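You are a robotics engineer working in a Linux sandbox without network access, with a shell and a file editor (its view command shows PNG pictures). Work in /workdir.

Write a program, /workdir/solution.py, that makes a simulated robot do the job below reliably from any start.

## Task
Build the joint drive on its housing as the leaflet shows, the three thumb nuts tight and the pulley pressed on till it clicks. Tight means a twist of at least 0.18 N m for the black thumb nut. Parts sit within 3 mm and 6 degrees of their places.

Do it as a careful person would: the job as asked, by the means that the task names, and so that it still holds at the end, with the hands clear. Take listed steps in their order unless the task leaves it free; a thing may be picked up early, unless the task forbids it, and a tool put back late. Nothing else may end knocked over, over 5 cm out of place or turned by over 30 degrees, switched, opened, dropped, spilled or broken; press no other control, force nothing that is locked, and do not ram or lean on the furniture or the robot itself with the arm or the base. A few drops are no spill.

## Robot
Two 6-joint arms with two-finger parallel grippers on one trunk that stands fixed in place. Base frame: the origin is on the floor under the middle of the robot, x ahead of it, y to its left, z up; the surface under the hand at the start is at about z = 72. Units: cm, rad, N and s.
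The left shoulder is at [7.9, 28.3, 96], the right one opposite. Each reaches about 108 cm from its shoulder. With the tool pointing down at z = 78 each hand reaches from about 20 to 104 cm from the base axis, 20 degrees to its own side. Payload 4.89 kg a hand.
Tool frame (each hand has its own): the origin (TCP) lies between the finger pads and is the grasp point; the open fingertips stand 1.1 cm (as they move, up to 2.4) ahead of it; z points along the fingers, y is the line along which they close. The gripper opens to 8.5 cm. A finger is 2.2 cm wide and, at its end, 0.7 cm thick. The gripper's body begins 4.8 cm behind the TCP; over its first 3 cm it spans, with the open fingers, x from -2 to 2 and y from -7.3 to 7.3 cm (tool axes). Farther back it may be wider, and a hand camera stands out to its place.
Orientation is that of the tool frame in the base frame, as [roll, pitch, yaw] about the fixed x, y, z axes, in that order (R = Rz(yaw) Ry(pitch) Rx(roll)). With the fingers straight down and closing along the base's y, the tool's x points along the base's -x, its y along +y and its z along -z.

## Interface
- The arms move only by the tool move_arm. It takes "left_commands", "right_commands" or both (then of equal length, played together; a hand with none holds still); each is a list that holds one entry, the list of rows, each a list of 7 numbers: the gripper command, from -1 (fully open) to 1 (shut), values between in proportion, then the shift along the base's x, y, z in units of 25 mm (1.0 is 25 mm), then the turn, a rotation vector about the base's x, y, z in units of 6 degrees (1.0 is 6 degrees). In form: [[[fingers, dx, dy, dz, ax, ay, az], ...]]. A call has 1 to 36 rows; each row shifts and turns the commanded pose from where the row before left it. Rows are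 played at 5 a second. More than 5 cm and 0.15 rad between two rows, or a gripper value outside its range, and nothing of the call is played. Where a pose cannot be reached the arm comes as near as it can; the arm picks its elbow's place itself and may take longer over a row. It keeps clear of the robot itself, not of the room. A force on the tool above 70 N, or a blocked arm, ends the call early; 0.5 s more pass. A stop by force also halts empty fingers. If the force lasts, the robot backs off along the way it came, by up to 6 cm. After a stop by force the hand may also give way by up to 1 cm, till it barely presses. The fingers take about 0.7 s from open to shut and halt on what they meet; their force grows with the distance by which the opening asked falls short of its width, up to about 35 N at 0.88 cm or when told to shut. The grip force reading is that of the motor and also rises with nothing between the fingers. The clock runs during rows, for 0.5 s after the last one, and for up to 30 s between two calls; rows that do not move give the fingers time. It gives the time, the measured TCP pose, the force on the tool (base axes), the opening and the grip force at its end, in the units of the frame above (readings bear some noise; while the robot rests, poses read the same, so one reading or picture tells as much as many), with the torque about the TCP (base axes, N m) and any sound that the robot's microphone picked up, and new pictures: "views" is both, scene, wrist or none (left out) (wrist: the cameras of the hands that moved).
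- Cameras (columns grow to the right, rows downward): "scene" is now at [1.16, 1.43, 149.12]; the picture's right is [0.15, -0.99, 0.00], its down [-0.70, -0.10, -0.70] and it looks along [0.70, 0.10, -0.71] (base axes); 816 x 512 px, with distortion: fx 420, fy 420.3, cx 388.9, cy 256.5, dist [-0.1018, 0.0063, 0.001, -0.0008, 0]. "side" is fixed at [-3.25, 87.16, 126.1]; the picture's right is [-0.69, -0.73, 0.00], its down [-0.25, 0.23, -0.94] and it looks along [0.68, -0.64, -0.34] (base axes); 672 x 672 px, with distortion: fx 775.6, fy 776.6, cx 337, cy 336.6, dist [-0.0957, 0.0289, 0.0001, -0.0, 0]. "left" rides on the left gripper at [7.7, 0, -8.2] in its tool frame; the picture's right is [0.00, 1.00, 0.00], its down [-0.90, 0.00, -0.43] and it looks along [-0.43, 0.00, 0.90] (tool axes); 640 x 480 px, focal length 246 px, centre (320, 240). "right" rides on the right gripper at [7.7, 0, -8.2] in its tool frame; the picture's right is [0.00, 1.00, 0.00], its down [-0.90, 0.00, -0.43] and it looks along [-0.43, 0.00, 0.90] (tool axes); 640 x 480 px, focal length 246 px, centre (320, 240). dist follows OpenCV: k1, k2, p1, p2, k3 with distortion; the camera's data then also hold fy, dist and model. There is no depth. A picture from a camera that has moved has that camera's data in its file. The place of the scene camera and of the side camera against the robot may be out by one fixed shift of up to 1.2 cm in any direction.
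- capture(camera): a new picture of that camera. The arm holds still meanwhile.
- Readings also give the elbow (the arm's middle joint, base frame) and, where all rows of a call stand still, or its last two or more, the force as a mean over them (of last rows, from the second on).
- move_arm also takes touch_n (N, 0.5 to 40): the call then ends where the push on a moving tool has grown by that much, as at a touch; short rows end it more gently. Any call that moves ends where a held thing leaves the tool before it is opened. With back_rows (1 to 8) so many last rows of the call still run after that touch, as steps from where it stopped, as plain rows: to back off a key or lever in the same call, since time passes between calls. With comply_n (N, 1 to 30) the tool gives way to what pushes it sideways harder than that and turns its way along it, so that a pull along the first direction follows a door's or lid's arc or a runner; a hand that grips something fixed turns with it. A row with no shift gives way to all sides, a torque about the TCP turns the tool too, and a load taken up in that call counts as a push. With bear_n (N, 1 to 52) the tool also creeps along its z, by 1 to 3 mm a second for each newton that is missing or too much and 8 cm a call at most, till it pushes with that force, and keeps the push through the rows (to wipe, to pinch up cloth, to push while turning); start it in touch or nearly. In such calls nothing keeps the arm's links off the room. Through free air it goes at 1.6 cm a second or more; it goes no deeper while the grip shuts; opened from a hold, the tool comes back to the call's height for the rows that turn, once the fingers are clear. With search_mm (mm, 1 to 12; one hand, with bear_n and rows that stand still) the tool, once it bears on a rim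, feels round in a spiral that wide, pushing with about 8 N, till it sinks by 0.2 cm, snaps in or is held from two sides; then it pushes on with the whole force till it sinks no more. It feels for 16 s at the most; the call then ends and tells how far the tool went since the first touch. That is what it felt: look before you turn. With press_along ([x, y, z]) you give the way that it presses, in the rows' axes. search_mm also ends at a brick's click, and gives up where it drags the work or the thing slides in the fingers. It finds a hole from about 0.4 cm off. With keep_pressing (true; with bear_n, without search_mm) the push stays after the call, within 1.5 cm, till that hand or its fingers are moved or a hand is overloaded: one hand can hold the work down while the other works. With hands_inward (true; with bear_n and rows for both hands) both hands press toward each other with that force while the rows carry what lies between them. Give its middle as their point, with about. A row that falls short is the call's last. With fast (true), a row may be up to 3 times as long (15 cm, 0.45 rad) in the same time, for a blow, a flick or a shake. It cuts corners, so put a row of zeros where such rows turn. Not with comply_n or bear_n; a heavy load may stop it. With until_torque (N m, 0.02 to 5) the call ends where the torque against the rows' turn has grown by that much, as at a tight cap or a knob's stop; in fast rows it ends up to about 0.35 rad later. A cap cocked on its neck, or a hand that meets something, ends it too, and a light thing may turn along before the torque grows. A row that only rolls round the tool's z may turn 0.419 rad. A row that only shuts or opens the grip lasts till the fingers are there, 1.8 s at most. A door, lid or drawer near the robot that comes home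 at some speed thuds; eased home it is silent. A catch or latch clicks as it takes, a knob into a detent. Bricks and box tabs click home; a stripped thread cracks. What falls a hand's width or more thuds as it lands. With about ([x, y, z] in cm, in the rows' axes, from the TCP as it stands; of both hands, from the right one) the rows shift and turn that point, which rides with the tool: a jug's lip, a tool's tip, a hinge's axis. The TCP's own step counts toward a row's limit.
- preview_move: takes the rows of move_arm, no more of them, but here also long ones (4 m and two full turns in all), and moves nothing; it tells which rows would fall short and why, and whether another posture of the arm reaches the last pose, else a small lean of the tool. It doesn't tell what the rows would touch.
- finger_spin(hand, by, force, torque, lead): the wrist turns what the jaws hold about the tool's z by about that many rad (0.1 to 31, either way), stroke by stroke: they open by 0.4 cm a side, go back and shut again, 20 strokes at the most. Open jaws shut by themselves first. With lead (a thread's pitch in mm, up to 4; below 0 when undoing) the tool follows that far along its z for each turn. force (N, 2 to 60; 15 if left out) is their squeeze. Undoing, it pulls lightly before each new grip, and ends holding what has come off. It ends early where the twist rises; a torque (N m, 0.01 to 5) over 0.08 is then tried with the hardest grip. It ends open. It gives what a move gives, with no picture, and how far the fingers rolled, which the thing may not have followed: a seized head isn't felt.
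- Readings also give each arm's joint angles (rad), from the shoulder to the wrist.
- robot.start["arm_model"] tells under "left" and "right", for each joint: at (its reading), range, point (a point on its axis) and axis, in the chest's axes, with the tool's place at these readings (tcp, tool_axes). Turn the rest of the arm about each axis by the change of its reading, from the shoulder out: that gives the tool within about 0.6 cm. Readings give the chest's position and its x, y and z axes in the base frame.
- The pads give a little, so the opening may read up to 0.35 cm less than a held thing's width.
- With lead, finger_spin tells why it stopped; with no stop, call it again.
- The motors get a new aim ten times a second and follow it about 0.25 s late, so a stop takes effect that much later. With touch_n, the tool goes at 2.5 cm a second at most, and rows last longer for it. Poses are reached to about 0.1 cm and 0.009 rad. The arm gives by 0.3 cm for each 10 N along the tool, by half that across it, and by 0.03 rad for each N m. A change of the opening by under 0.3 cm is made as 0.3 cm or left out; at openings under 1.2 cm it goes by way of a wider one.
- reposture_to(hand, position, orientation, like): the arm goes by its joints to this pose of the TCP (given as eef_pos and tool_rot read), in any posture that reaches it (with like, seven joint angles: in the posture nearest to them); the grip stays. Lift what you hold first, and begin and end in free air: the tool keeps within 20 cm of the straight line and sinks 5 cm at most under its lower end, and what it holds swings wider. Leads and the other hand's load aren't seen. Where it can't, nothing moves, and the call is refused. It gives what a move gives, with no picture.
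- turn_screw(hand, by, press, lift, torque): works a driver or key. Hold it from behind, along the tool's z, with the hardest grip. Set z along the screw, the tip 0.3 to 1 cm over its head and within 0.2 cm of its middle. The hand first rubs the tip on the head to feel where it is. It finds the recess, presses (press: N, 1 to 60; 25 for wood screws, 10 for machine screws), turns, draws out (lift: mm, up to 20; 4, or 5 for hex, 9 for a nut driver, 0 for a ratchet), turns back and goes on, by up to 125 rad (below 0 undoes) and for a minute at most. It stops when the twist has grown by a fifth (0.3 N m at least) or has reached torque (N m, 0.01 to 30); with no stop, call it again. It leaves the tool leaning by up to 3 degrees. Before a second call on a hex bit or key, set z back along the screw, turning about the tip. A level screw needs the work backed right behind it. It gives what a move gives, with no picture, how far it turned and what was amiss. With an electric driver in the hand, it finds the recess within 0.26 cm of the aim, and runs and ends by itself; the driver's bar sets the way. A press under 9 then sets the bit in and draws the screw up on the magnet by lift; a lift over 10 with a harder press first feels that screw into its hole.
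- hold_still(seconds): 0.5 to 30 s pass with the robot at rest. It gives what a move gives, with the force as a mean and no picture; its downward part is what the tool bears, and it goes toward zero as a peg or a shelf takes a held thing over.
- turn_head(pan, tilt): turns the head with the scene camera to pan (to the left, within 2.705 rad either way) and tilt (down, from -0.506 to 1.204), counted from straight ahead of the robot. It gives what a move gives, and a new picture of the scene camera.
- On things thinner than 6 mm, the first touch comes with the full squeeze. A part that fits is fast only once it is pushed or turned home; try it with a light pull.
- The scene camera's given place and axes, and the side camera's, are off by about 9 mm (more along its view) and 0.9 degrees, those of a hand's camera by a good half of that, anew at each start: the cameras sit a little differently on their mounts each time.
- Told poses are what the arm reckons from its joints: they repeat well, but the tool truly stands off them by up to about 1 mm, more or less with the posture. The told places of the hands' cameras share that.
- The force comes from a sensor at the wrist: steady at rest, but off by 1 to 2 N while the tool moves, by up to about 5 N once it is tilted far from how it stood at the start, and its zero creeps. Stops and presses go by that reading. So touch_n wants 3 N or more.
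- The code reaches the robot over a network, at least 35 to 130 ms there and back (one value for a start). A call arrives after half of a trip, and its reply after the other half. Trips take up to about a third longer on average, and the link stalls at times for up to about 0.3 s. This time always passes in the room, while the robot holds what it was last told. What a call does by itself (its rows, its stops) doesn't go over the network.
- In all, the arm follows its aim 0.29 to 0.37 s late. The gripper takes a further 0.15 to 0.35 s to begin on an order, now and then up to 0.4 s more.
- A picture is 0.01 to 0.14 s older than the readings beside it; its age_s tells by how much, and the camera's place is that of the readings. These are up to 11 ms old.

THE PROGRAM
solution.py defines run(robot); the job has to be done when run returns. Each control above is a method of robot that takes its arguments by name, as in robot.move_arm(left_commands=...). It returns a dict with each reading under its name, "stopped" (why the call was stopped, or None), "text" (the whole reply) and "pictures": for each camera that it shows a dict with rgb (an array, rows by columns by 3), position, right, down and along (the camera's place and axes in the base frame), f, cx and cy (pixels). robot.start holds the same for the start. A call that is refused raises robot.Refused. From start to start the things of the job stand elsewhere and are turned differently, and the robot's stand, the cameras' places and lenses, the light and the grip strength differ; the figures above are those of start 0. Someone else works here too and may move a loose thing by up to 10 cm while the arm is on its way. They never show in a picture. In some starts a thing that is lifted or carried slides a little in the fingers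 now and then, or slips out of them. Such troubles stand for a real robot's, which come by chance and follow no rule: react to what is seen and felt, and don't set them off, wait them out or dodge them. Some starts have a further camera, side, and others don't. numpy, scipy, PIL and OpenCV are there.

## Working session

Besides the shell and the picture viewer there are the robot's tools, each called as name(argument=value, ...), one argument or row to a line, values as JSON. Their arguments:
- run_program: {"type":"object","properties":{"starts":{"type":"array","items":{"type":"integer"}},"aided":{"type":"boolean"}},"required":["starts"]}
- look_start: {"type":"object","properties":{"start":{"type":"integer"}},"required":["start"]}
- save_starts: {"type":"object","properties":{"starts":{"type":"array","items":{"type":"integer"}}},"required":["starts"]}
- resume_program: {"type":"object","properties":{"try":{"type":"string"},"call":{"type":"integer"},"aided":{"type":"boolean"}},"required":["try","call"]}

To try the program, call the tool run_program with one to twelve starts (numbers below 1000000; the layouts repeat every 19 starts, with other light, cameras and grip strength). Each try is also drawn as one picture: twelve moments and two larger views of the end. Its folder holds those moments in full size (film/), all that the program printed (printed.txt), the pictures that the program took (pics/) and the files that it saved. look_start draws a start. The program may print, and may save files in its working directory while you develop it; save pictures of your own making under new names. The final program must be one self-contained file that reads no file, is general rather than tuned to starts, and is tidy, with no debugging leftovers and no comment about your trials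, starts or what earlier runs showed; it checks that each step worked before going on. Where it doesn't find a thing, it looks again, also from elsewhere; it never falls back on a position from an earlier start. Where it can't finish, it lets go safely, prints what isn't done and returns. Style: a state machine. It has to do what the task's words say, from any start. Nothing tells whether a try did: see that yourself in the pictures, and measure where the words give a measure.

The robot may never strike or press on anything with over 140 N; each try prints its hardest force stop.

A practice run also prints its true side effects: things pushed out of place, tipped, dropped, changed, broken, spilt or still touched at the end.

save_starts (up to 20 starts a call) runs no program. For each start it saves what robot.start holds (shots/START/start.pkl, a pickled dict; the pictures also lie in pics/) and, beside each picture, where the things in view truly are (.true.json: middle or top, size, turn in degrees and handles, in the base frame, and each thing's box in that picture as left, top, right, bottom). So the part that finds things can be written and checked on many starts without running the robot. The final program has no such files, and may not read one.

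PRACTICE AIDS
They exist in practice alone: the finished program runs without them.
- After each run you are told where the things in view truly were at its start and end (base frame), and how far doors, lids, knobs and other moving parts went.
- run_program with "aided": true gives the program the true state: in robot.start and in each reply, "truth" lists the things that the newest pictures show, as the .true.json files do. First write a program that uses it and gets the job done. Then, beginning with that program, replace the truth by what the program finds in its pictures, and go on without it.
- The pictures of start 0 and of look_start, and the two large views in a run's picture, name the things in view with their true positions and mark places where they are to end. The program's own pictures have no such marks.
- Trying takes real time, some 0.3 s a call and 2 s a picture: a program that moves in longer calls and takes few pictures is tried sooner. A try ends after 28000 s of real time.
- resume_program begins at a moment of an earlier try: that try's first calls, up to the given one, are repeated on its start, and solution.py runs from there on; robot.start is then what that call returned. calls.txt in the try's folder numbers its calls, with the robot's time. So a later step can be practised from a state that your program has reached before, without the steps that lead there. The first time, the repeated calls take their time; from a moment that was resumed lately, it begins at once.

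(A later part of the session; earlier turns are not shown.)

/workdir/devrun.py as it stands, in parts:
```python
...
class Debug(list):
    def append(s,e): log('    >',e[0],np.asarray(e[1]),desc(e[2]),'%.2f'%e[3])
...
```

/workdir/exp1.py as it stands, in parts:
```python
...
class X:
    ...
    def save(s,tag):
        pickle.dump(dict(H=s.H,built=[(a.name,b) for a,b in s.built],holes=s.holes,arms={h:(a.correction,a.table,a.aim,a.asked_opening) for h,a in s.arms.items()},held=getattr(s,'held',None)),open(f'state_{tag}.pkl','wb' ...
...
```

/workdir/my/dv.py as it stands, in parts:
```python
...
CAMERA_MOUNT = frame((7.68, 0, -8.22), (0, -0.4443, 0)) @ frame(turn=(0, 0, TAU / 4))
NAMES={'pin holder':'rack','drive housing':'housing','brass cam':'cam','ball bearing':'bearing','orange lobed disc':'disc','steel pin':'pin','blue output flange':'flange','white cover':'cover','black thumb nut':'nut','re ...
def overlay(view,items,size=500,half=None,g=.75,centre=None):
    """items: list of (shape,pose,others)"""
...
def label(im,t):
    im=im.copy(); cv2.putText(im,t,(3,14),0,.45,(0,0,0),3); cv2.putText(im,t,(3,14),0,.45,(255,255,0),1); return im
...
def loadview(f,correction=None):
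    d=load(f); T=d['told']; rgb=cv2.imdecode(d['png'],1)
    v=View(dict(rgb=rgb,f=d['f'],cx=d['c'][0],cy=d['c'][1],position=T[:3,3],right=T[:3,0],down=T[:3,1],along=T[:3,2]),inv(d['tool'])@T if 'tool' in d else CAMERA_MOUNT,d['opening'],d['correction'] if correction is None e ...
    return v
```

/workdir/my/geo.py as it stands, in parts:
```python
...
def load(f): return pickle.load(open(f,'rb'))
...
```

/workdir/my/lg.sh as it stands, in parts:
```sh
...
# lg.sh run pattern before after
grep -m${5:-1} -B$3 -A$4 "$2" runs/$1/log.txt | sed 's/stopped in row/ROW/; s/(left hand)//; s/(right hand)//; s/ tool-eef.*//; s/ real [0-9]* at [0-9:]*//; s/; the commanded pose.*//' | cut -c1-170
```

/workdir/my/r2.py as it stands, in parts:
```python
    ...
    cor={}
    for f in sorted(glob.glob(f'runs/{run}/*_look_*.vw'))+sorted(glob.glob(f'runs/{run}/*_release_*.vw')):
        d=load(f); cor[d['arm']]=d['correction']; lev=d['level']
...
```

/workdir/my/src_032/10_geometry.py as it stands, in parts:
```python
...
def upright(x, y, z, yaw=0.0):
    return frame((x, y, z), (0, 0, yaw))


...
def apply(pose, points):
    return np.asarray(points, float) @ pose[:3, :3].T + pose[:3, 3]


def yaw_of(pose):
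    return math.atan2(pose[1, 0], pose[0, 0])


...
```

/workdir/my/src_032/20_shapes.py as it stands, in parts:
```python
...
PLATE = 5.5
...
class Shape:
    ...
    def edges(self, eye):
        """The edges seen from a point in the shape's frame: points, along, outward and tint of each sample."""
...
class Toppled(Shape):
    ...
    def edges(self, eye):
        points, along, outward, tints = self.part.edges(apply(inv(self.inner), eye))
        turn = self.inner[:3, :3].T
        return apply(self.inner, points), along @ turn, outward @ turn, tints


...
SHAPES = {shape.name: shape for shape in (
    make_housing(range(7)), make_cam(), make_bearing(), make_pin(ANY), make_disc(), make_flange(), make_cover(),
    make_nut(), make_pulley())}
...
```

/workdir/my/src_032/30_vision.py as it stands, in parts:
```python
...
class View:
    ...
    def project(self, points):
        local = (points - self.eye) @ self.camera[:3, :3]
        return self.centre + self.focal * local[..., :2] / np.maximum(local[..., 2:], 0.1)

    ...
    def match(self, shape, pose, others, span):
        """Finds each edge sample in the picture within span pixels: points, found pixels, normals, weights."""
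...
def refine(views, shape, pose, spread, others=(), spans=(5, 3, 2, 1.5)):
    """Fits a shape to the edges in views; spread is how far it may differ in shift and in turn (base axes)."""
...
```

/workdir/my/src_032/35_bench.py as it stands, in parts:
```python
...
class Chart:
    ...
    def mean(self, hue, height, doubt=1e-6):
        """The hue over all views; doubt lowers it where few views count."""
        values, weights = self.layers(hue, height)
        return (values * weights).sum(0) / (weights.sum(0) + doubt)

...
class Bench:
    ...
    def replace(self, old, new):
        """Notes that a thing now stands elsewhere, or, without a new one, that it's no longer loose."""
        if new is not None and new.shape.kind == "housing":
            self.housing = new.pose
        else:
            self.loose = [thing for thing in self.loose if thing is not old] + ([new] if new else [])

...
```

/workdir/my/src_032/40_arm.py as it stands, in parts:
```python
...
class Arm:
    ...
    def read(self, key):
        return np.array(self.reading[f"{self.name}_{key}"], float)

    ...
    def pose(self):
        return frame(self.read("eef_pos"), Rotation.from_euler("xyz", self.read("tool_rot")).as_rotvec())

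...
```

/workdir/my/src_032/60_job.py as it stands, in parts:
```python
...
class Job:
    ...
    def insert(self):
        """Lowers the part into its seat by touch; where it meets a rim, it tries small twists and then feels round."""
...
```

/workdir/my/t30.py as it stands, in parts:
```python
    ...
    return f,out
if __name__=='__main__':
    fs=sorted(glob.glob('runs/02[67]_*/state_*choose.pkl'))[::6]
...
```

View /workdir/my/ends_032.png

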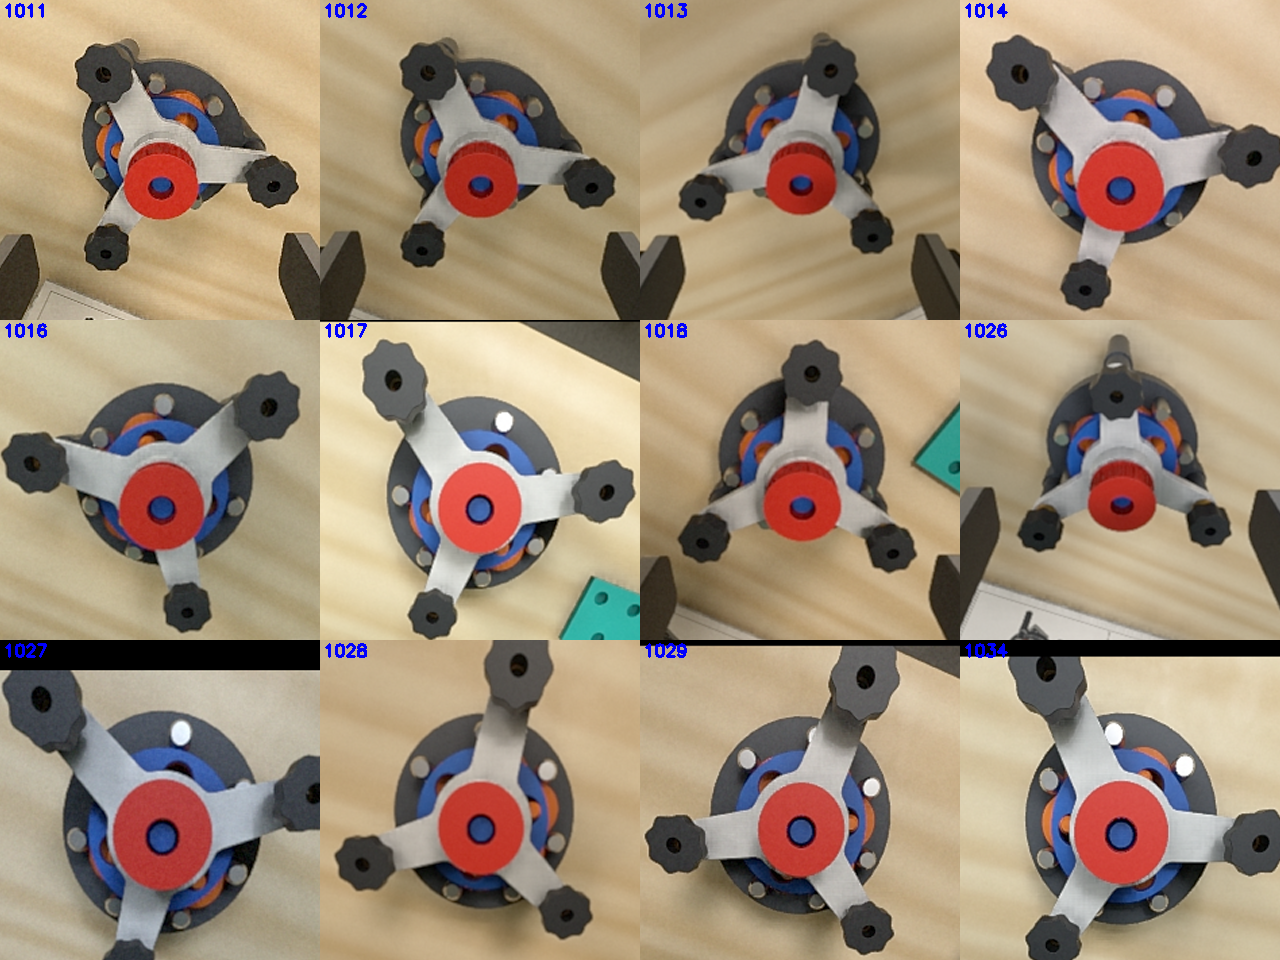

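```bash
cd /workdir && cat > my/t33.py <<'E'
from dv import *
import re,multiprocessing as mp
def one(d):
    fs=sorted(glob.glob(d+'/0*.vw')); seq=[]; Hy=None
    for f in fs:
        n=os.path.basename(f)
        if not ('release' in n or 'finish' in n or 'tighten' in n): continue
        m=load(f)
        if not m['truth']: return None
        T={t['name']:t for t in m['truth']}
        if 'drive housing' in T and 'brass cam' in T and T['brass cam']['centre'][2]>77:
            k=[k for k in T['brass cam'] if 'turn' in k][0]
            e=round((T['brass cam'][k]-T['drive housing'][k]+180)%360-180,1)
            if not seq or abs(e-seq[-1][1])>1.1: seq.append((n[5:-3].replace('release_',''),e))
    log=open(d+'/log.txt').read()
    ins=re.findall(r'> insert cam \[ *(-?[\d.]+)',log)
    return d[5:],ins,seq,'DROP cam' in log
if __name__=='__main__':
    with mp.Pool(2) as p:
        for r in p.imap(one,[d for d in sorted(glob.glob('runs/02[2-9]_*')+glob.glob('runs/03[01]_*')) if os.path.exists(d+'/log.txt')]):
            if r and r[2]: print(r[0],'twists',' '.join(r[1]),'|',' '.join(f'{a}:{b}' for a,b in r[2]),'DROP'*r[3])
E
OMP_NUM_THREADS=1 python3 my/t33.py
```

```text
multiprocessing.pool.RemoteTraceback: 
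"""
Traceback (most recent call last):
  File "/workdir/my/t33.py", line 12, in one
    k=[k for k in T['brass cam'] if 'turn' in k][0]
      ~~~~~~~~~~~~~~~~~~~~~~~~~~~~~~~~~~~~~~~~~~^^^
IndexError: list index out of range
"""

The above exception was the direct cause of the following exception:

Traceback (most recent call last):
  File "/workdir/my/t33.py", line 20, in <module>
    for r in p.imap(one,[d for d in sorted(glob.glob('runs/02[2-9]_*')+glob.glob('runs/03[01]_*')) if os.path.exists(d+'/log.txt')]):
             ~~~~~~^^^^^^^^^^^^^^^^^^^^^^^^^^^^^^^^^^^^^^^^^^^^^^^^^^^^^^^^^^^^^^^^^^^^^^^^^^^^^^^^^^^^^^^^^^^^^^^^^^^^^^^^^^^^^^^^^
IndexError: list index out of range
```

```bash
cd /workdir && python3 - <<'E'
import sys; sys.path.insert(0,'my')
from dv import *
m=load(sorted(glob.glob('runs/026_*/0*release_cam.vw'))[0]); print([t for t in m['truth'] if 'cam' in t['name'] or 'housing' in t['name']])
E
cat devrun.py | sed -n 1,34p | cut -c1-260
```

```text
[{'name': 'drive housing', 'centre': [71.5, 16.8, 76.6], 'size': [11.7, 11.7, 9.2], 'yaw': 0.0, 'tilt': 0, 'foot_top_z': [72.0, 81.2]}, {'name': 'brass cam', 'centre': [71.8, 16.0, 78.0], 'size': [2.0, 2.0, 1.0], 'yaw': 5.0, 'tilt': 0, 'foot_top_z': [77.5, 78.5]}]
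"""Development harness: logs every call, keeps the views and the states."""
import pickle, time, sys, math, traceback, numpy as np, cv2
import drive
from drive import *
np.set_printoptions(precision=2,suppress=True,linewidth=220)
LOG=None; MAXCALLS=850; MAXREAL=5400
def log(*a): print(*a,file=LOG,flush=True)
def desc(P): return '%.2f %.2f %.2f y%.1f'%(*P[:3,3],math.degrees(yaw_of(P)))
class Logged:
    def __init__(s,robot):
        s.r=robot; s.start=robot.start; s.Refused=robot.Refused; s.n=0; s.truth=robot.start.get('truth'); s.last=robot.start; s.pic=None; s.t0=time.time()
    def __getattr__(s,name):
        def f(**k):
            if s.n>MAXCALLS or time.time()-s.t0>MAXREAL: raise RuntimeError('dev limit')
            o=getattr(s.r,name)(**k); s.n+=1
            if o.get('truth'): s.truth=o['truth']
            if name=='capture': s.pic=o['pictures'][k['camera']]
            elif 't' in o:
                s.last=o
                h=k.get('hand') or ('left' if 'left_commands' in k else 'right')
                extra=[l for l in o['text'].split('\n') if not l.startswith(('left_','right_','chest','head','t:','left joints','right joints'))]
                opts={a:b for a,b in k.items() if not a.endswith('_commands') and a!='hand'}
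                rows=k.get(h+'_commands')
                log(f"  #{s.n} t{o['t']} {h[0]} n{len(rows[0]) if rows else ''} {opts or ''}",o[h+'_eef_pos'],'yaw %.1f'%((np.degrees(o[h+'_tool_rot'][2])+360)%360-180),'F',o[h+'_contact_force'],'T',o[h+'_ft_torque'][2],'w',o[h+'_opening'],' | '.join(e.replace
            return o
        return f
class Debug(list):
    def append(s,e): log('    >',e[0],np.asarray(e[1]),desc(e[2]),'%.2f'%e[3])
def start(robot,resume=None,state=None):
    global LOG
    LOG=open('log.txt','w'); R=Logged(robot); drive.DEBUG=Debug(); job=Job(R); cur=['start']
    look=Arm.look
    def mylook(arm):
        v=look(arm); ok,png=cv2.imencode('.jpg' if False else '.png',R.pic['rgb'].astype(np.uint8)); name=job.thing.shape.name.replace(' ','') if job.thing else 'none'
```

```bash
cd /workdir && sed -i "s/k=\[k for k in T\['brass cam'\] if 'turn' in k\]\[0\]/k='yaw'/" my/t33.py && OMP_NUM_THREADS=1 python3 my/t33.py | cut -c1-170
```

```text
022_start38 twists 0. | cam:2.0 
022_start39 twists 0. | cam:0.0 
022_start40 twists 0. 6. -6. | cam:-7.0 disc:-5.0 cover:-3.0 
022_start41 twists 0. | cam:1.0 
022_start42 twists 0. | cam:1.0 
022_start43 twists 0. | cam:-1.0 
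022_start45 twists 0. | cam:5.0 bearing:2.0 nut:0.0 
022_start47 twists 0. | cam:1.0 
025_start57 twists 0. | cam:1.0 nut:-2.0 
025_start63 twists 0. | cam:0.0 
025_start65 twists 0. 6. -6. 12. -12. 18. -18. 0. | cam:1.0 
025_start67 twists 0. | cam:5.0 
025_start69 twists 0. | cam:-1.0 nut:1.0 
025_start70 twists 0. | cam:-1.0 bearing:5.0 
025_start71 twists 0. | cam:0.0 
025_start72 twists 0. | cam:5.0 bearing:3.0 
025_start73 twists 0. | cam:0.0 disc:-2.0 flange:0.0 
025_start74 twists 0. 6. -6. 12. -12. 18. -18. 0. | cam:-3.0 disc:-1.0 
025_start75 twists 0. | cam:-2.0 bearing:0.0 
026_start68 twists 0. 6. | cam:5.0 
026_start76 twists 0. | cam:-2.0 
026_start82 twists 0. | cam:3.0 bearing:-1.0 
026_start84 twists 0. | cam:0.0 
026_start86 twists 0. | cam:-2.0 bearing:1.0 
026_start88 twists 0. | cam:-3.0 
026_start89 twists 0. | cam:1.0 
026_start90 twists 0. 6. | cam:6.0 bearing:0.0 
026_start91 twists 0. | cam:3.0 nut:1.0 
026_start92 twists 0. | cam:-2.0 nut:0.0 
026_start93 twists 0. 6. | cam:7.0 disc:4.0 
026_start94 twists 0. | cam:3.0 
029_start1007 twists 0. | cam:0.0 
029_start12 twists 0. 6. | cam:3.0 
029_start5 twists 0. 6. -6. 12. -12. 18. -18. 0. | cam:0.0 
030_start1 twists 0. | cam:-2.0 pin:0.0 DROP
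030_start10 twists 0. | cam:0.0 pin:2.0 
030_start13 twists 0. 6. | cam:6.0 bearing:4.0 
030_start14 twists 0. 6. | cam:6.0 
030_start15 twists 0. | cam:0.0 
030_start16 twists 0. | cam:-5.0 
030_start17 twists 0. | cam:3.0 bearing:0.0 
030_start18 twists 0. 6. -6. 12. -12. 18. -18. 0. 0. | cam:2.0 
030_start2 twists 0. | cam:2.0 bearing:0.0 DROP
030_start6 twists 0. 6. -6. 12. -12. 18. -18. 0. | cam:0.0 pin:2.0 pin:7.0 
030_start9 twists 0. 6. | cam:6.0 
031_start1 twists 0. | cam:4.0 DROP
031_start10 twists 0. | cam:1.0 
031_start13 twists 0. | cam:0.0 
031_start14 twists 0. | cam:-1.0 
031_start15 twists 0. | cam:-1.0 
031_start16 twists 0. | cam:4.0 bearing:-4.0 
031_start17 twists 0. | cam:5.0 disc:3.0 
031_start18 twists 0. | cam:-3.0 bearing:0.0 
031_start6 twists 0. | cam:0.0 
031_start7 twists 0. | cam:0.0 
031_start9 twists 0. 6. -6. 12. -12. 18. -18. 0. | cam:0.0 
```

```bash
cd /workdir && cat > my/t34.py <<'E'
from dv import *
import re,multiprocessing as mp
w=lambda a:(a+180)%360-180
def T(m,n): return next((t for t in m['truth'] if t['name']==n),None)
def one(d):
    if 'DROP cam' in open(d+'/log.txt').read(): return
    L=lambda p:sorted(glob.glob(d+f'/0*_{p}_cam.vw'))
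    if not L('release') : return
    look,pick,al,rel=[loadview(L(p)[-1 if p!='release' else 0]) for p in('look','pick','align','release')]
    if not al.meta['truth']: return
    m=pick.meta; cam=SHAPES['cam']; c0=[p for n,p in m['loose'] if n=='cam'][0]; deg=math.degrees
    e_look=w(deg(yaw_of(c0))-T(look.meta,'brass cam')['yaw'])
    P=al.tool@al.meta['in_hand']; t=T(al.meta,'brass cam')['yaw']; e_pick=w(deg(yaw_of(P))-t)
    f=refine([al],cam,P,(.3,.3,.02,0,0,.15),spans=(4,2,1.5)); e_al=w(deg(yaw_of(f.pose))-t)
    H=rel.meta['H']; h0=T(al.meta,'drive housing')['yaw']; h1=T(rel.meta,'drive housing')['yaw']; c1=T(rel.meta,'brass cam')['yaw']
    e_h=w(deg(yaw_of(H))-h0)
    log=open(d+'/log.txt').read(); ins=re.findall(r'> insert cam \[ *(-?[\d.]+)\].* (-?[\d.]+)\n',log)
    return d[5:],e_look,e_pick,e_al,e_h,w(h1-h0),w(c1-h1),len(ins),float(ins[0][1]),rel.meta['arm']
if __name__=='__main__':
    R=[]
    with mp.Pool(2) as p:
        for r in p.imap(one,[d for d in sorted(glob.glob('runs/02[5-9]_*')+glob.glob('runs/03[01]_*')) if os.path.exists(d+'/log.txt')]):
            if r: R.append(r[1:7]); print('%-14s look %5.1f pick %5.1f align %5.1f | H %5.1f dH %3.0f | end %3.0f n%d h%.2f %s'%r)
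    R=np.array(R); print(R.mean(0),R.std(0))
E
OMP_NUM_THREADS=1 python3 my/t34.py | cut -c1-170; cat src/30_vision.py | sed -n 1,140p
```

```text
025_start57    look  -3.1 pick  -2.9 align  -0.6 | H   0.1 dH   0 | end   1 n1 h0.07 left
025_start63    look  -1.9 pick   0.3 align   2.2 | H   0.5 dH   0 | end   0 n1 h0.01 left
025_start65    look   2.6 pick   0.4 align  -1.2 | H   0.5 dH  -3 | end   1 n8 h0.93 right
025_start67    look  -2.7 pick  -6.2 align  -4.5 | H  -0.1 dH   0 | end   5 n1 h-0.09 right
025_start69    look   0.2 pick   0.2 align   0.4 | H  -0.4 dH   0 | end  -1 n1 h0.01 left
025_start70    look   0.3 pick   2.3 align   0.8 | H   0.3 dH   0 | end  -1 n1 h0.07 left
025_start71    look  -1.3 pick  -0.4 align  -0.9 | H  -0.2 dH   0 | end   0 n1 h0.01 right
025_start72    look  -4.4 pick  -4.1 align  -4.1 | H   0.3 dH   0 | end   5 n1 h0.06 left
025_start73    look   2.7 pick  -1.1 align   1.4 | H   0.3 dH   0 | end   0 n1 h0.08 left
025_start74    look   3.0 pick   1.2 align   0.1 | H  -0.1 dH  -2 | end  -3 n8 h0.87 right
025_start75    look   2.5 pick   3.0 align   0.8 | H   0.1 dH   0 | end  -2 n1 h0.02 left
026_start68    look  -2.2 pick   2.0 align   0.5 | H  -0.3 dH   0 | end   5 n2 h0.97 left
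026_start76    look   1.8 pick   1.2 align   3.4 | H   0.1 dH   0 | end  -2 n1 h0.03 left
026_start82    look  -4.0 pick  -0.7 align  -5.1 | H  -0.5 dH   0 | end   3 n1 h0.01 left
026_start84    look   2.4 pick   0.0 align  -0.1 | H   0.3 dH   0 | end   0 n1 h-0.04 right
026_start86    look   1.6 pick   1.3 align   0.8 | H  -0.3 dH   0 | end  -2 n1 h-0.01 right
026_start88    look   3.3 pick   3.7 align   1.4 | H  -0.5 dH   0 | end  -3 n1 h-0.02 left
026_start89    look  -0.8 pick   0.1 align  -0.7 | H   0.5 dH   0 | end   1 n1 h0.06 left
026_start90    look   0.7 pick   0.6 align  -0.4 | H   0.3 dH   0 | end   6 n2 h0.94 right
026_start91    look  -2.9 pick  -2.5 align  -3.6 | H   0.1 dH   0 | end   3 n1 h0.01 left
026_start92    look  -0.6 pick   1.8 align   0.0 | H  -0.6 dH   0 | end  -2 n1 h0.03 left
026_start93    look   1.5 pick   1.1 align  -2.8 | H  -0.2 dH   0 | end   7 n2 h0.99 right
026_start94    look  -6.0 pick  -4.2 align  -1.4 | H  -0.1 dH   0 | end   3 n1 h-0.06 right
029_start1007  look  -0.4 pick  -1.0 align   1.5 | H   0.1 dH   0 | end   0 n1 h-0.07 left
029_start12    look   4.4 pick   3.6 align  -0.5 | H  -0.6 dH   0 | end   3 n2 h1.02 right
029_start5     look  -1.3 pick -11.7 align  -3.6 | H   0.0 dH  10 | end   0 n8 h1.07 left
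030_start10    look  -0.2 pick  -0.5 align  -0.2 | H  -0.4 dH   0 | end   0 n1 h-0.07 right
030_start13    look  -0.4 pick  -0.6 align   0.6 | H   0.6 dH   0 | end   6 n2 h0.99 left
030_start14    look   2.7 pick   0.8 align  -1.3 | H   0.1 dH   0 | end   6 n2 h0.89 right
030_start15    look   0.6 pick   0.3 align   1.1 | H   0.3 dH   0 | end   0 n1 h0.06 left
030_start16    look   2.1 pick   6.8 align   2.5 | H   0.1 dH   0 | end  -5 n1 h0.06 left
030_start17    look   1.8 pick  -3.4 align  -0.8 | H   0.1 dH   0 | end   3 n1 h0.00 right
030_start18    look  -2.0 pick  -2.0 align  -0.2 | H   0.5 dH   0 | end   2 n9 h0.94 left
030_start6     look  -2.4 pick   0.5 align   0.7 | H  -0.6 dH   7 | end   0 n8 h0.88 right
030_start9     look   1.6 pick  -1.4 align   0.7 | H   0.0 dH   0 | end   6 n2 h0.99 right
031_start10    look  -2.7 pick  -0.7 align  -1.3 | H  -0.4 dH   0 | end   1 n1 h-0.04 right
031_start13    look  -0.2 pick   0.8 align   0.9 | H   0.7 dH   0 | end   0 n1 h0.03 left
031_start14    look   1.7 pick  -0.5 align   0.1 | H  -0.8 dH   0 | end  -1 n1 h-0.07 right
031_start15    look   0.5 pick   0.5 align   1.9 | H   0.2 dH   0 | end  -1 n1 h0.02 left
031_start16    look   3.7 pick  -4.5 align  -2.4 | H   0.1 dH   0 | end   4 n1 h0.10 left
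031_start17    look   3.0 pick  -6.1 align  -5.4 | H   0.0 dH   0 | end   5 n1 h-0.01 right
031_start18    look   2.8 pick   2.4 align   4.5 | H   0.1 dH   0 | end  -3 n1 h-0.01 left
031_start6     look  -1.9 pick  -1.5 align   0.0 | H  -0.4 dH   0 | end   0 n1 h-0.08 right
031_start7     look   1.3 pick  -0.1 align   0.7 | H  -0.5 dH   0 | end   0 n1 h0.06 left
031_start9     look  -1.8 pick  -2.6 align  -1.5 | H  -0.1 dH  11 | end   0 n8 h0.94 left
[ 0.127 -0.531 -0.355 -0.017  0.511  1.111] [2.415 3.013 2.094 0.356 2.455 2.9  ]


# ---------------------------------------------------------------- fitting shapes to pictures

OPPONENT = np.array([[1 / 3, 1, -0.5], [1 / 3, -1, -0.5], [1 / 3, 0, 1]], np.float32)
ANY_SCALE = np.array([0.6, 2.0, 1.3], np.float32)

Thing = namedtuple("Thing", "shape pose")
Fit = namedtuple("Fit", "pose score")


def apart(one, other):
    return np.linalg.norm(one.pose[:2, 3] - other.pose[:2, 3])


def columns_of(things):
    """The columns of upright things, in the base frame."""
    return np.concatenate([np.zeros((0, 5))] + [
        np.c_[apply(pose, shape.columns[:, :3] * [1, 1, 0])[:, :2], shape.columns[:, 2:] + [0, pose[2, 3], pose[2, 3]]]
        for shape, pose in things])


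def unhidden(tool, opening, eye, points, columns):
    """Which points neither the fingers nor columns hide from a hand camera."""
    if len(points) == 0:
        return np.zeros(0, bool)
    corners = np.vstack([points, eye])[:, :2]
    reach = columns[:, 2:3] + 0.1
    near = ((columns[:, :2] + reach > corners.min(0)) & (columns[:, :2] - reach < corners.max(0))).all(1)
    to_tool = inv(tool)
    return ~(hits_boxes(finger_boxes(opening), apply(to_tool, eye), apply(to_tool, points))
             | hits_columns(columns[near], eye, points, 0, 0.985, 0.1))


def camera_pose(picture):
    axes = np.c_[picture["right"], picture["down"], picture["along"]]
    return frame(picture["position"], Rotation.from_matrix(axes).as_rotvec())


def wood_colour(rgb):
    pixels = rgb[::4, ::4].reshape(-1, 3)
    warmth = (pixels[:, 0] - pixels[:, 2]) / (pixels.sum(1) + 1)
    wooden = pixels[(warmth > 0.09) & (warmth < 0.3) & (pixels.sum(1) > 250)]
    return np.median(wooden if len(wooden) else pixels + 1, 0)


def pick_out(image, pixels):
    """An image's values at pixels, which come as rows of (column, row) pairs."""
    return cv2.remap(image, pixels.astype(np.float32), None, cv2.INTER_LINEAR)


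class View:
    """A hand camera's picture, balanced on the bench's wood, with the poses of the tool and of the camera."""

    def __init__(self, picture, mount, opening, correction):
        rgb = picture["rgb"].astype(np.float32)
        self.balanced = cv2.GaussianBlur(rgb, (0, 0), 0.6) / wood_colour(rgb)
        self.colours = self.balanced @ OPPONENT
        self.focal, self.centre = picture["f"], np.array([picture["cx"], picture["cy"]])
        self.told = camera_pose(picture)
        self.tool = self.told @ inv(mount)
        self.opening = opening
        self.correct(correction)

    def correct(self, correction):
        self.camera = self.told @ correction
        self.eye = self.camera[:3, 3]

    def project(self, points):
        local = (points - self.eye) @ self.camera[:3, :3]
        return self.centre + self.focal * local[..., :2] / np.maximum(local[..., 2:], 0.1)

    def shows(self, points, others=()):
        """Which points are in the picture and hidden neither by the fingers nor by other things."""
        pixels = self.project(points)
        inside = ((pixels > 4) & (pixels < np.array(self.colours.shape[1::-1]) - 5)).all(1)
        return inside & unhidden(self.tool, self.opening, self.eye, points, columns_of(others))

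    def edges(self, shape, pose, others=()):
        """A shape's visible edge samples: points in its own frame, their pixels, outward normals and tints."""
        points, along, outward, tints = shape.edges(apply(inv(pose), self.eye))
        seen = self.shows(apply(pose, points), others)
        points, along, outward, tints = points[seen], along[seen], outward[seen], tints[seen]
        pixels, ahead, out = (self.project(apply(pose, points + 0.02 * way)) for way in (0, along, outward))
        normals = unit(ahead - pixels)[:, ::-1] * [1, -1]
        return points, pixels, normals * np.sign((normals * (out - pixels)).sum(1))[:, None], tints

    def match(self, shape, pose, others, span):
        """Finds each edge sample in the picture within span pixels: points, found pixels, normals, weights."""
        points, pixels, normals, tints = self.edges(shape, pose, others)
        if len(points) == 0:
            return points, pixels, normals, np.zeros(0)
        steps = np.arange(-span - 1.5, span + 1.51, 0.25)
        profile = pick_out(self.colours, pixels[:, None] + steps[:, None] * normals[:, None])
        fall = contrast(-4 * ndimage.gaussian_filter1d(profile, 2.0, axis=1, order=1), tints)
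        best = 6 + (fall * np.exp(-0.5 * (steps / span) ** 2))[:, 6:-6].argmax(1)
        rows = np.arange(len(points))
        for _ in range(3):
            before, peak, after = (fall[rows, best + k] for k in (-1, 0, 1))
            best += np.sign(after - before).astype(int) * (np.maximum(after, before) > peak)
        before, peak, after = (fall[rows, best + k] for k in (-1, 0, 1))
        between = np.clip(0.5 * (before - after) / np.minimum(before - 2 * peak + after, -1e-9), -0.5, 0.5)
        found = pixels + (steps[best] + 0.25 * between)[:, None] * normals
        return points, found, normals, np.clip((peak / (profile[rows, best, 0] + 0.3) - 0.012) / 0.04, 0, 1)


def contrast(difference, tints):
    """How well colour differences (inside less outside; samples by places by 3) agree with the samples' tints."""
    tinted = (difference * tints[:, None]).sum(-1)
    return np.where(tints.any(1)[:, None], tinted, np.linalg.norm(difference * ANY_SCALE, axis=-1))


def refine(views, shape, pose, spread, others=(), spans=(5, 3, 2, 1.5)):
    """Fits a shape to the edges in views; spread is how far it may differ in shift and in turn (base axes)."""
    spread = np.array(spread, float) * [1, 1, 1, 1, 1, bool(shape.symmetry) or tilt_of(pose) > 1]
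    free = np.flatnonzero(spread)
    change = np.zeros(6)

    def errors(by):
        trial = stepped(pose, by)
        return np.concatenate([((view.project(apply(trial, points)) - found) * normals).sum(1)
                               for view, (points, found, normals, _) in zip(views, matches)])

    for span in spans:
        matches = [view.match(shape, stepped(pose, change), others, span) for view in views]
        strength = np.concatenate([match[3] for match in matches])
        if len(strength) < 8:
            return Fit(pose, 0.0)
        for _ in range(5):
            error = errors(change)
            slope = np.stack([(errors(change + 1e-4 * np.eye(6)[k]) - error) / 1e-4 for k in free], 1)
            weight = strength / (1 + (error / (0.3 * span)) ** 2)
            prior = 1 / spread[free] ** 2
            change[free] -= np.linalg.solve(slope.T @ (weight[:, None] * slope) + np.diag(prior),
                                            slope.T @ (weight * error) + prior * change[free])
    return Fit(stepped(pose, change), float(np.mean(strength * (np.abs(errors(change)) < 0.9))))


def sweep(view, shape, pose, reach, others=(), period=0.0):
    """The pose within reach of a guess, turned by up to a period, where a shape's edges show the most contrast."""
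```

```bash
cd /workdir && cat > my/t35.py <<'E'
from dv import *
import multiprocessing as mp
w=lambda a:(a+180)%360-180
def T(m,n): return next((t for t in m['truth'] or [] if t['name']==n),None)
out=[]
for f in sorted(glob.glob('runs/02[2-9]_*/0*_cam.vw')+glob.glob('runs/03[01]_*/0*_cam.vw')):
    k=os.path.basename(f).split('_')[1]
    if k not in('pick','align','look','release'): continue
    m=load(f); t=T(m,'brass cam')
    if not t or t['tilt']>2 or 'tool' not in m: continue
    out.append((f,k,t['yaw'],t['centre']))
pickle.dump(out,open('my/cams.pkl','wb')); print(len(out))
E
python3 my/t35.py; cat > my/t36.py <<'E'
from dv import *
import multiprocessing as mp
w=lambda a:(a+180)%360-180
C=pickle.load(open('my/cams.pkl','rb'))
def start_pose(v,k,yaw,c):
    m=v.meta
    if k=='align':
        P=v.tool@m['in_hand'] if m['in_hand'] is not None else None
        if P is None: return None
        return upright(*P[:3,3],math.radians(yaw))
    z=m['level']+(PLATE if k=='release' else 0)
    return upright(c[0],c[1],z,math.radians(yaw))
def one(a):
    f,k,yaw,c=a; v=loadview(f); P=start_pose(v,k,yaw,c)
    if P is None or (k!='align' and k!='release' and c[2]>73): return None
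    fit=refine([v],SHAPES['cam'],P,(.3,.3,.02,0,0,.15),spans=(4,2,1.5))
    e=v.eye-fit.pose[:3,3]; rel=w(math.degrees(math.atan2(e[1],e[0]))-yaw)
    return k,rel,w(math.degrees(yaw_of(fit.pose))-yaw),fit.score,math.degrees(math.atan2(np.hypot(*e[:2]),e[2])),np.linalg.norm(e),f,fit.pose
if __name__=='__main__':
    with mp.Pool(2) as p: R=[r for r in p.map(one,C) if r and r[3]>.4]
    pickle.dump(R,open('my/camfits.pkl','wb'))
    for k in('look','pick','align','release'):
        A=np.array([r[1:6] for r in R if r[0]==k]); a=np.radians(A[:,0]); X=np.c_[np.sin(a),np.cos(a),np.sin(2*a),np.cos(2*a),np.ones(len(a))]
        co=np.linalg.lstsq(X,A[:,1],rcond=None)[0]; print(k,len(A),'sd %.2f'%A[:,1].std(),'coef',co,'resid %.2f'%(A[:,1]-X@co).std(),'angle %.0f dist %.1f score %.2f'%(A[:,3].mean(),A[:,4].mean(),A[:,2].mean()))
E
OMP_NUM_THREADS=1 python3 my/t36.py
```

```text
184
look 52 sd 2.04 coef [ 1.048 -0.211 -0.458  0.136  0.221] resid 1.87 angle 10 dist 13.2 score 0.78
pick 52 sd 2.61 coef [ 0.487  0.066 -5.402 -1.01   0.865] resid 2.39 angle 37 dist 13.5 score 0.78
align 38 sd 1.62 coef [ -7.044   0.617   4.121 -31.605  31.189] resid 1.34 angle 35 dist 13.4 score 0.74
release 37 sd 4.02 coef [ -6.836   0.178   0.247 -28.459  29.244] resid 3.92 angle 27 dist 17.2 score 0.71
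```

```bash
cd /workdir && cat > my/t37.py <<'E'
from dv import *
from PIL import Image
R=pickle.load(open('my/camfits.pkl','rb'))
for k in('look','pick','align','release'): print(k,sorted((round(r[1]),round(r[2],1)) for r in R if r[0]==k))
rows=[]
for k in('look','pick','align','release'):
    L=sorted([r for r in R if r[0]==k],key=lambda r:-abs(r[2])); L=L[:3]+L[-2:]; row=[]
    for r in L:
        v=loadview(r[6]); c=v.project(apply(r[7],(0,0,.8))); im=overlay(v,[],250,24,centre=c)
        pts,f,n,ww=v.match(SHAPES['cam'],r[7],[],1.5); px=v.edges(SHAPES['cam'],r[7],[])[1]; im=im.astype(np.uint8).copy()
        for a in px: cv2.circle(im,tuple(np.round(((a-c)*250/48+125)*16).astype(int)),14,(0,255,255),-1,cv2.LINE_AA,4)
        row.append(label(im,f'{k} {r[2]:.1f}'))
    rows.append(np.hstack(row))
Image.fromarray(np.vstack(rows)).save('my/o_t37.png')
E
python3 my/t37.py
```

```text
look [(-180, 1.7), (-171, -1.0), (-158, -2.1), (-141, 0.2), (-141, 0.6), (-140, 0.7), (-133, 0.4), (-114, -3.8), (-110, 0.1), (-92, -3.2), (-90, -0.0), (-87, -1.0), (-73, -4.2), (-72, -4.5), (-72, -0.0), (-71, -1.3), (-71, 0.5), (-70, 2.7), (-65, -3.4), (-57, 2.2), (-52, -1.1), (-44, -1.7), (-39, 2.7), (-39, 2.8), (-34, 3.7), (-3, -1.7), (-2, -2.2), (0, -0.6), (7, 1.0), (19, 0.2), (22, 1.7), (24, -1.7), (24, -1.2), (30, -0.1), (36, 0.1), (36, 0.2), (64, 1.9), (90, 2.4), (91, 1.7), (91, 1.9), (91, 4.1), (105, 0.3), (106, -0.3), (107, -0.7), (110, 2.1), (112, 1.9), (127, 1.0), (132, 2.1), (153, -0.4), (163, -2.2), (174, 2.5), (177, 3.6)]
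pick [(-180, -0.0), (-179, -5.5), (-179, -0.1), (-178, -4.5), (-178, -1.5), (-178, -0.9), (-177, -1.4), (-177, 0.9), (-176, -3.7), (-176, 0.2), (-174, -0.5), (-169, -2.3), (-85, 2.9), (-7, -0.7), (-5, -0.8), (-5, -0.1), (-5, 2.7), (-3, 1.2), (-3, 2.2), (-2, -1.5), (-2, -1.1), (-1, -1.5), (-1, 0.5), (0, -0.1), (0, 1.3), (1, -2.9), (1, 0.8), (2, -6.1), (2, -0.7), (2, 0.4), (2, 1.1), (2, 1.4), (3, -0.6), (3, 1.4), (3, 2.9), (4, -0.0), (103, 3.9), (167, 2.9), (170, 2.0), (175, -3.3), (175, 8.5), (176, 1.1), (176, 1.2), (176, 3.2), (177, -5.1), (177, -2.6), (177, -0.3), (178, 1.0), (178, 1.3), (179, 3.2), (179, 4.1), (180, 1.2)]
align [(-180, -0.1), (-179, 0.4), (-178, -2.8), (-177, -0.7), (-177, 0.4), (-177, 1.7), (-176, 1.4), (-10, 1.0), (-6, 0.7), (-4, 0.6), (-3, 0.4), (-2, 0.5), (-2, 1.0), (-1, -1.4), (-1, 3.9), (1, -0.9), (1, -0.2), (2, -0.8), (2, 0.4), (2, 0.9), (2, 1.1), (2, 1.8), (3, -1.5), (3, -0.8), (3, -0.2), (4, 0.9), (4, 1.1), (167, -2.1), (169, 0.6), (175, -2.8), (177, -4.4), (177, -2.3), (177, -1.5), (177, -0.5), (178, -0.6), (178, 0.6), (179, -1.9), (180, -3.3)]
release [(-179, -2.7), (-178, -0.0), (-177, -0.4), (-177, 0.4), (-177, 5.1), (-175, 3.0), (-14, 3.3), (-6, 3.5), (-3, 7.7), (-2, 8.7), (-1, -7.8), (-1, 1.1), (0, -3.0), (0, 4.1), (1, -0.2), (1, 3.8), (2, -8.6), (2, 1.5), (2, 4.5), (3, -3.6), (3, -3.1), (3, -1.0), (3, -0.3), (3, 3.5), (4, 9.3), (167, 2.4), (167, 3.0), (169, 1.1), (176, -2.4), (177, -2.0), (177, 0.2), (177, 2.3), (178, -1.1), (178, 4.3), (179, -5.6), (179, 3.7), (180, 4.4)]
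```

View /workdir/my/o_t37.png

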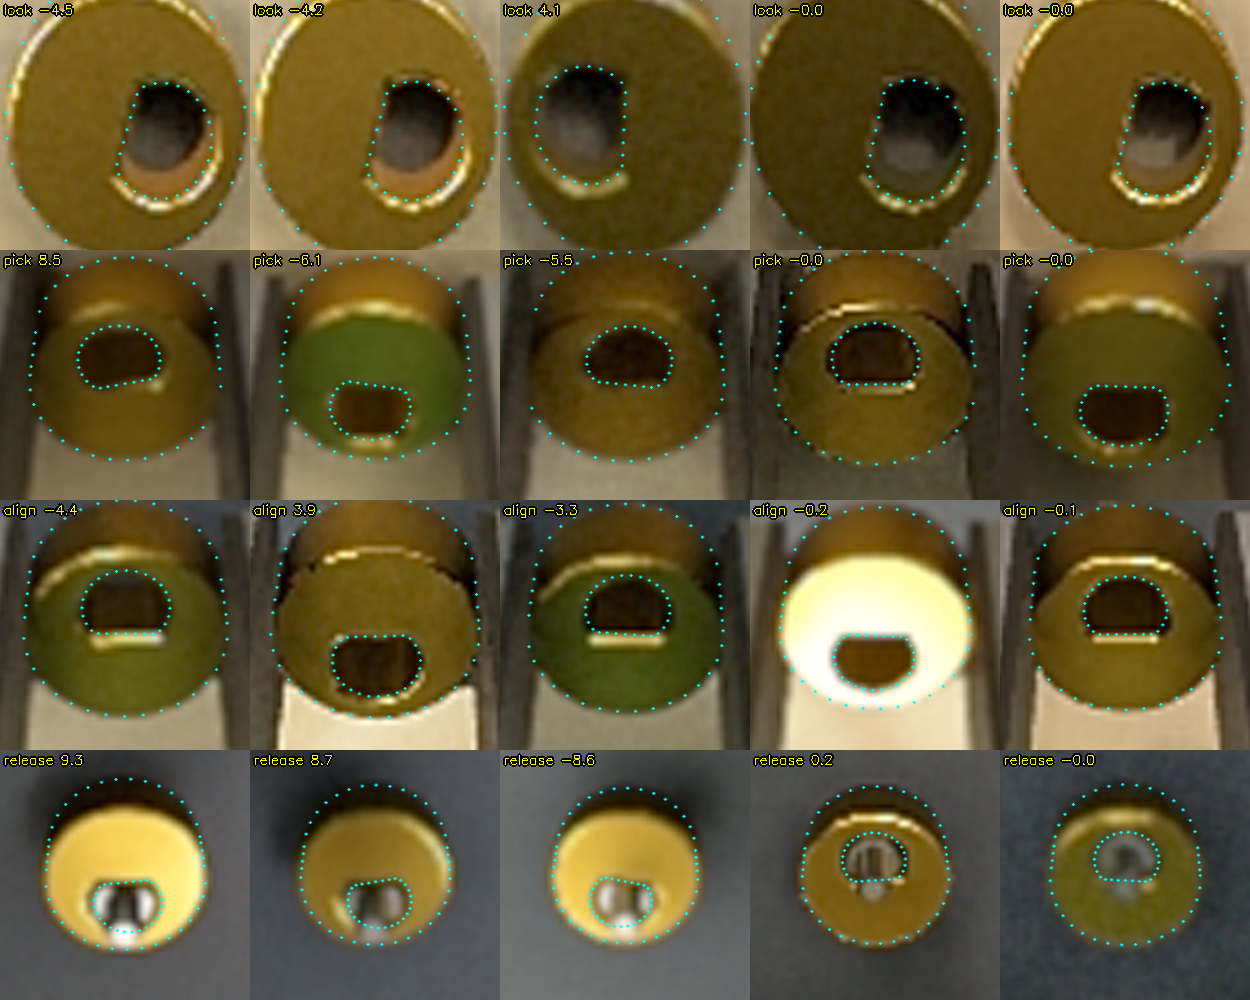

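```bash
cd /workdir; cmp solution.py my/final_032.py && echo same; wc -l src/*; grep -n "TRIAL_TWISTS" -r src; grep -n "    def " src/60_job.py
```

```text
same
   24 src/00_head.py
  120 src/10_geometry.py
  221 src/20_shapes.py
  185 src/30_vision.py
  396 src/35_bench.py
  116 src/40_arm.py
  282 src/50_plan.py
  540 src/60_job.py
 1884 total
src/60_job.py:10:TRIAL_TWISTS = {"cam": (6, -6, 12, -12, 18, -18), "disc": (4, -4), "flange": (4, -4), "cover": (1.5, -1.5)}
src/60_job.py:361:        for attempt, twist in enumerate(np.radians((0, *TRIAL_TWISTS.get(kind, ()), 0))):
22:    def __init__(self, robot):
44:    def run(self):
57:    def setback(self, reason, state):
63:    def advance(self, news):
71:    def steps_left(self):
75:    def plan_transfer(self, preferred):
81:    def travel(self, arm, goal, opening=None, floor=5.5):
93:    def park(self, arm):
97:    def use(self, arm):
104:    def let_go(self, arm, rise):
109:    def loaded(self):
113:    def holds(self):
117:    def measure_hold(self, view, rough):
123:    def lower(self, stance, start, force):
129:    def stroke(self, yaw):
136:    def regrip(self, spot, most_yaw):
146:    def wind_up(self, idle):
158:    def survey(self):
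173:    def calibrate(self):
202:    def recognise(self):
212:    def choose(self):
240:    def search_drive(self):
261:    def look(self):
286:    def pick(self):
309:    def set_down(self):
329:    def carry(self):
343:    def align(self):
357:    def insert(self):
383:    def spin(self):
399:    def press(self):
411:    def release(self):
422:    def sits(self, index, view):
435:    def overview(self, turn=0.0, most_ahead=7):
446:    def tighten(self):
493:    def hold_down(self, holder, stance):
505:    def withdraw(self, holder):
512:    def recover(self):
520:    def finish(self):
528:    def give_up(self):
```

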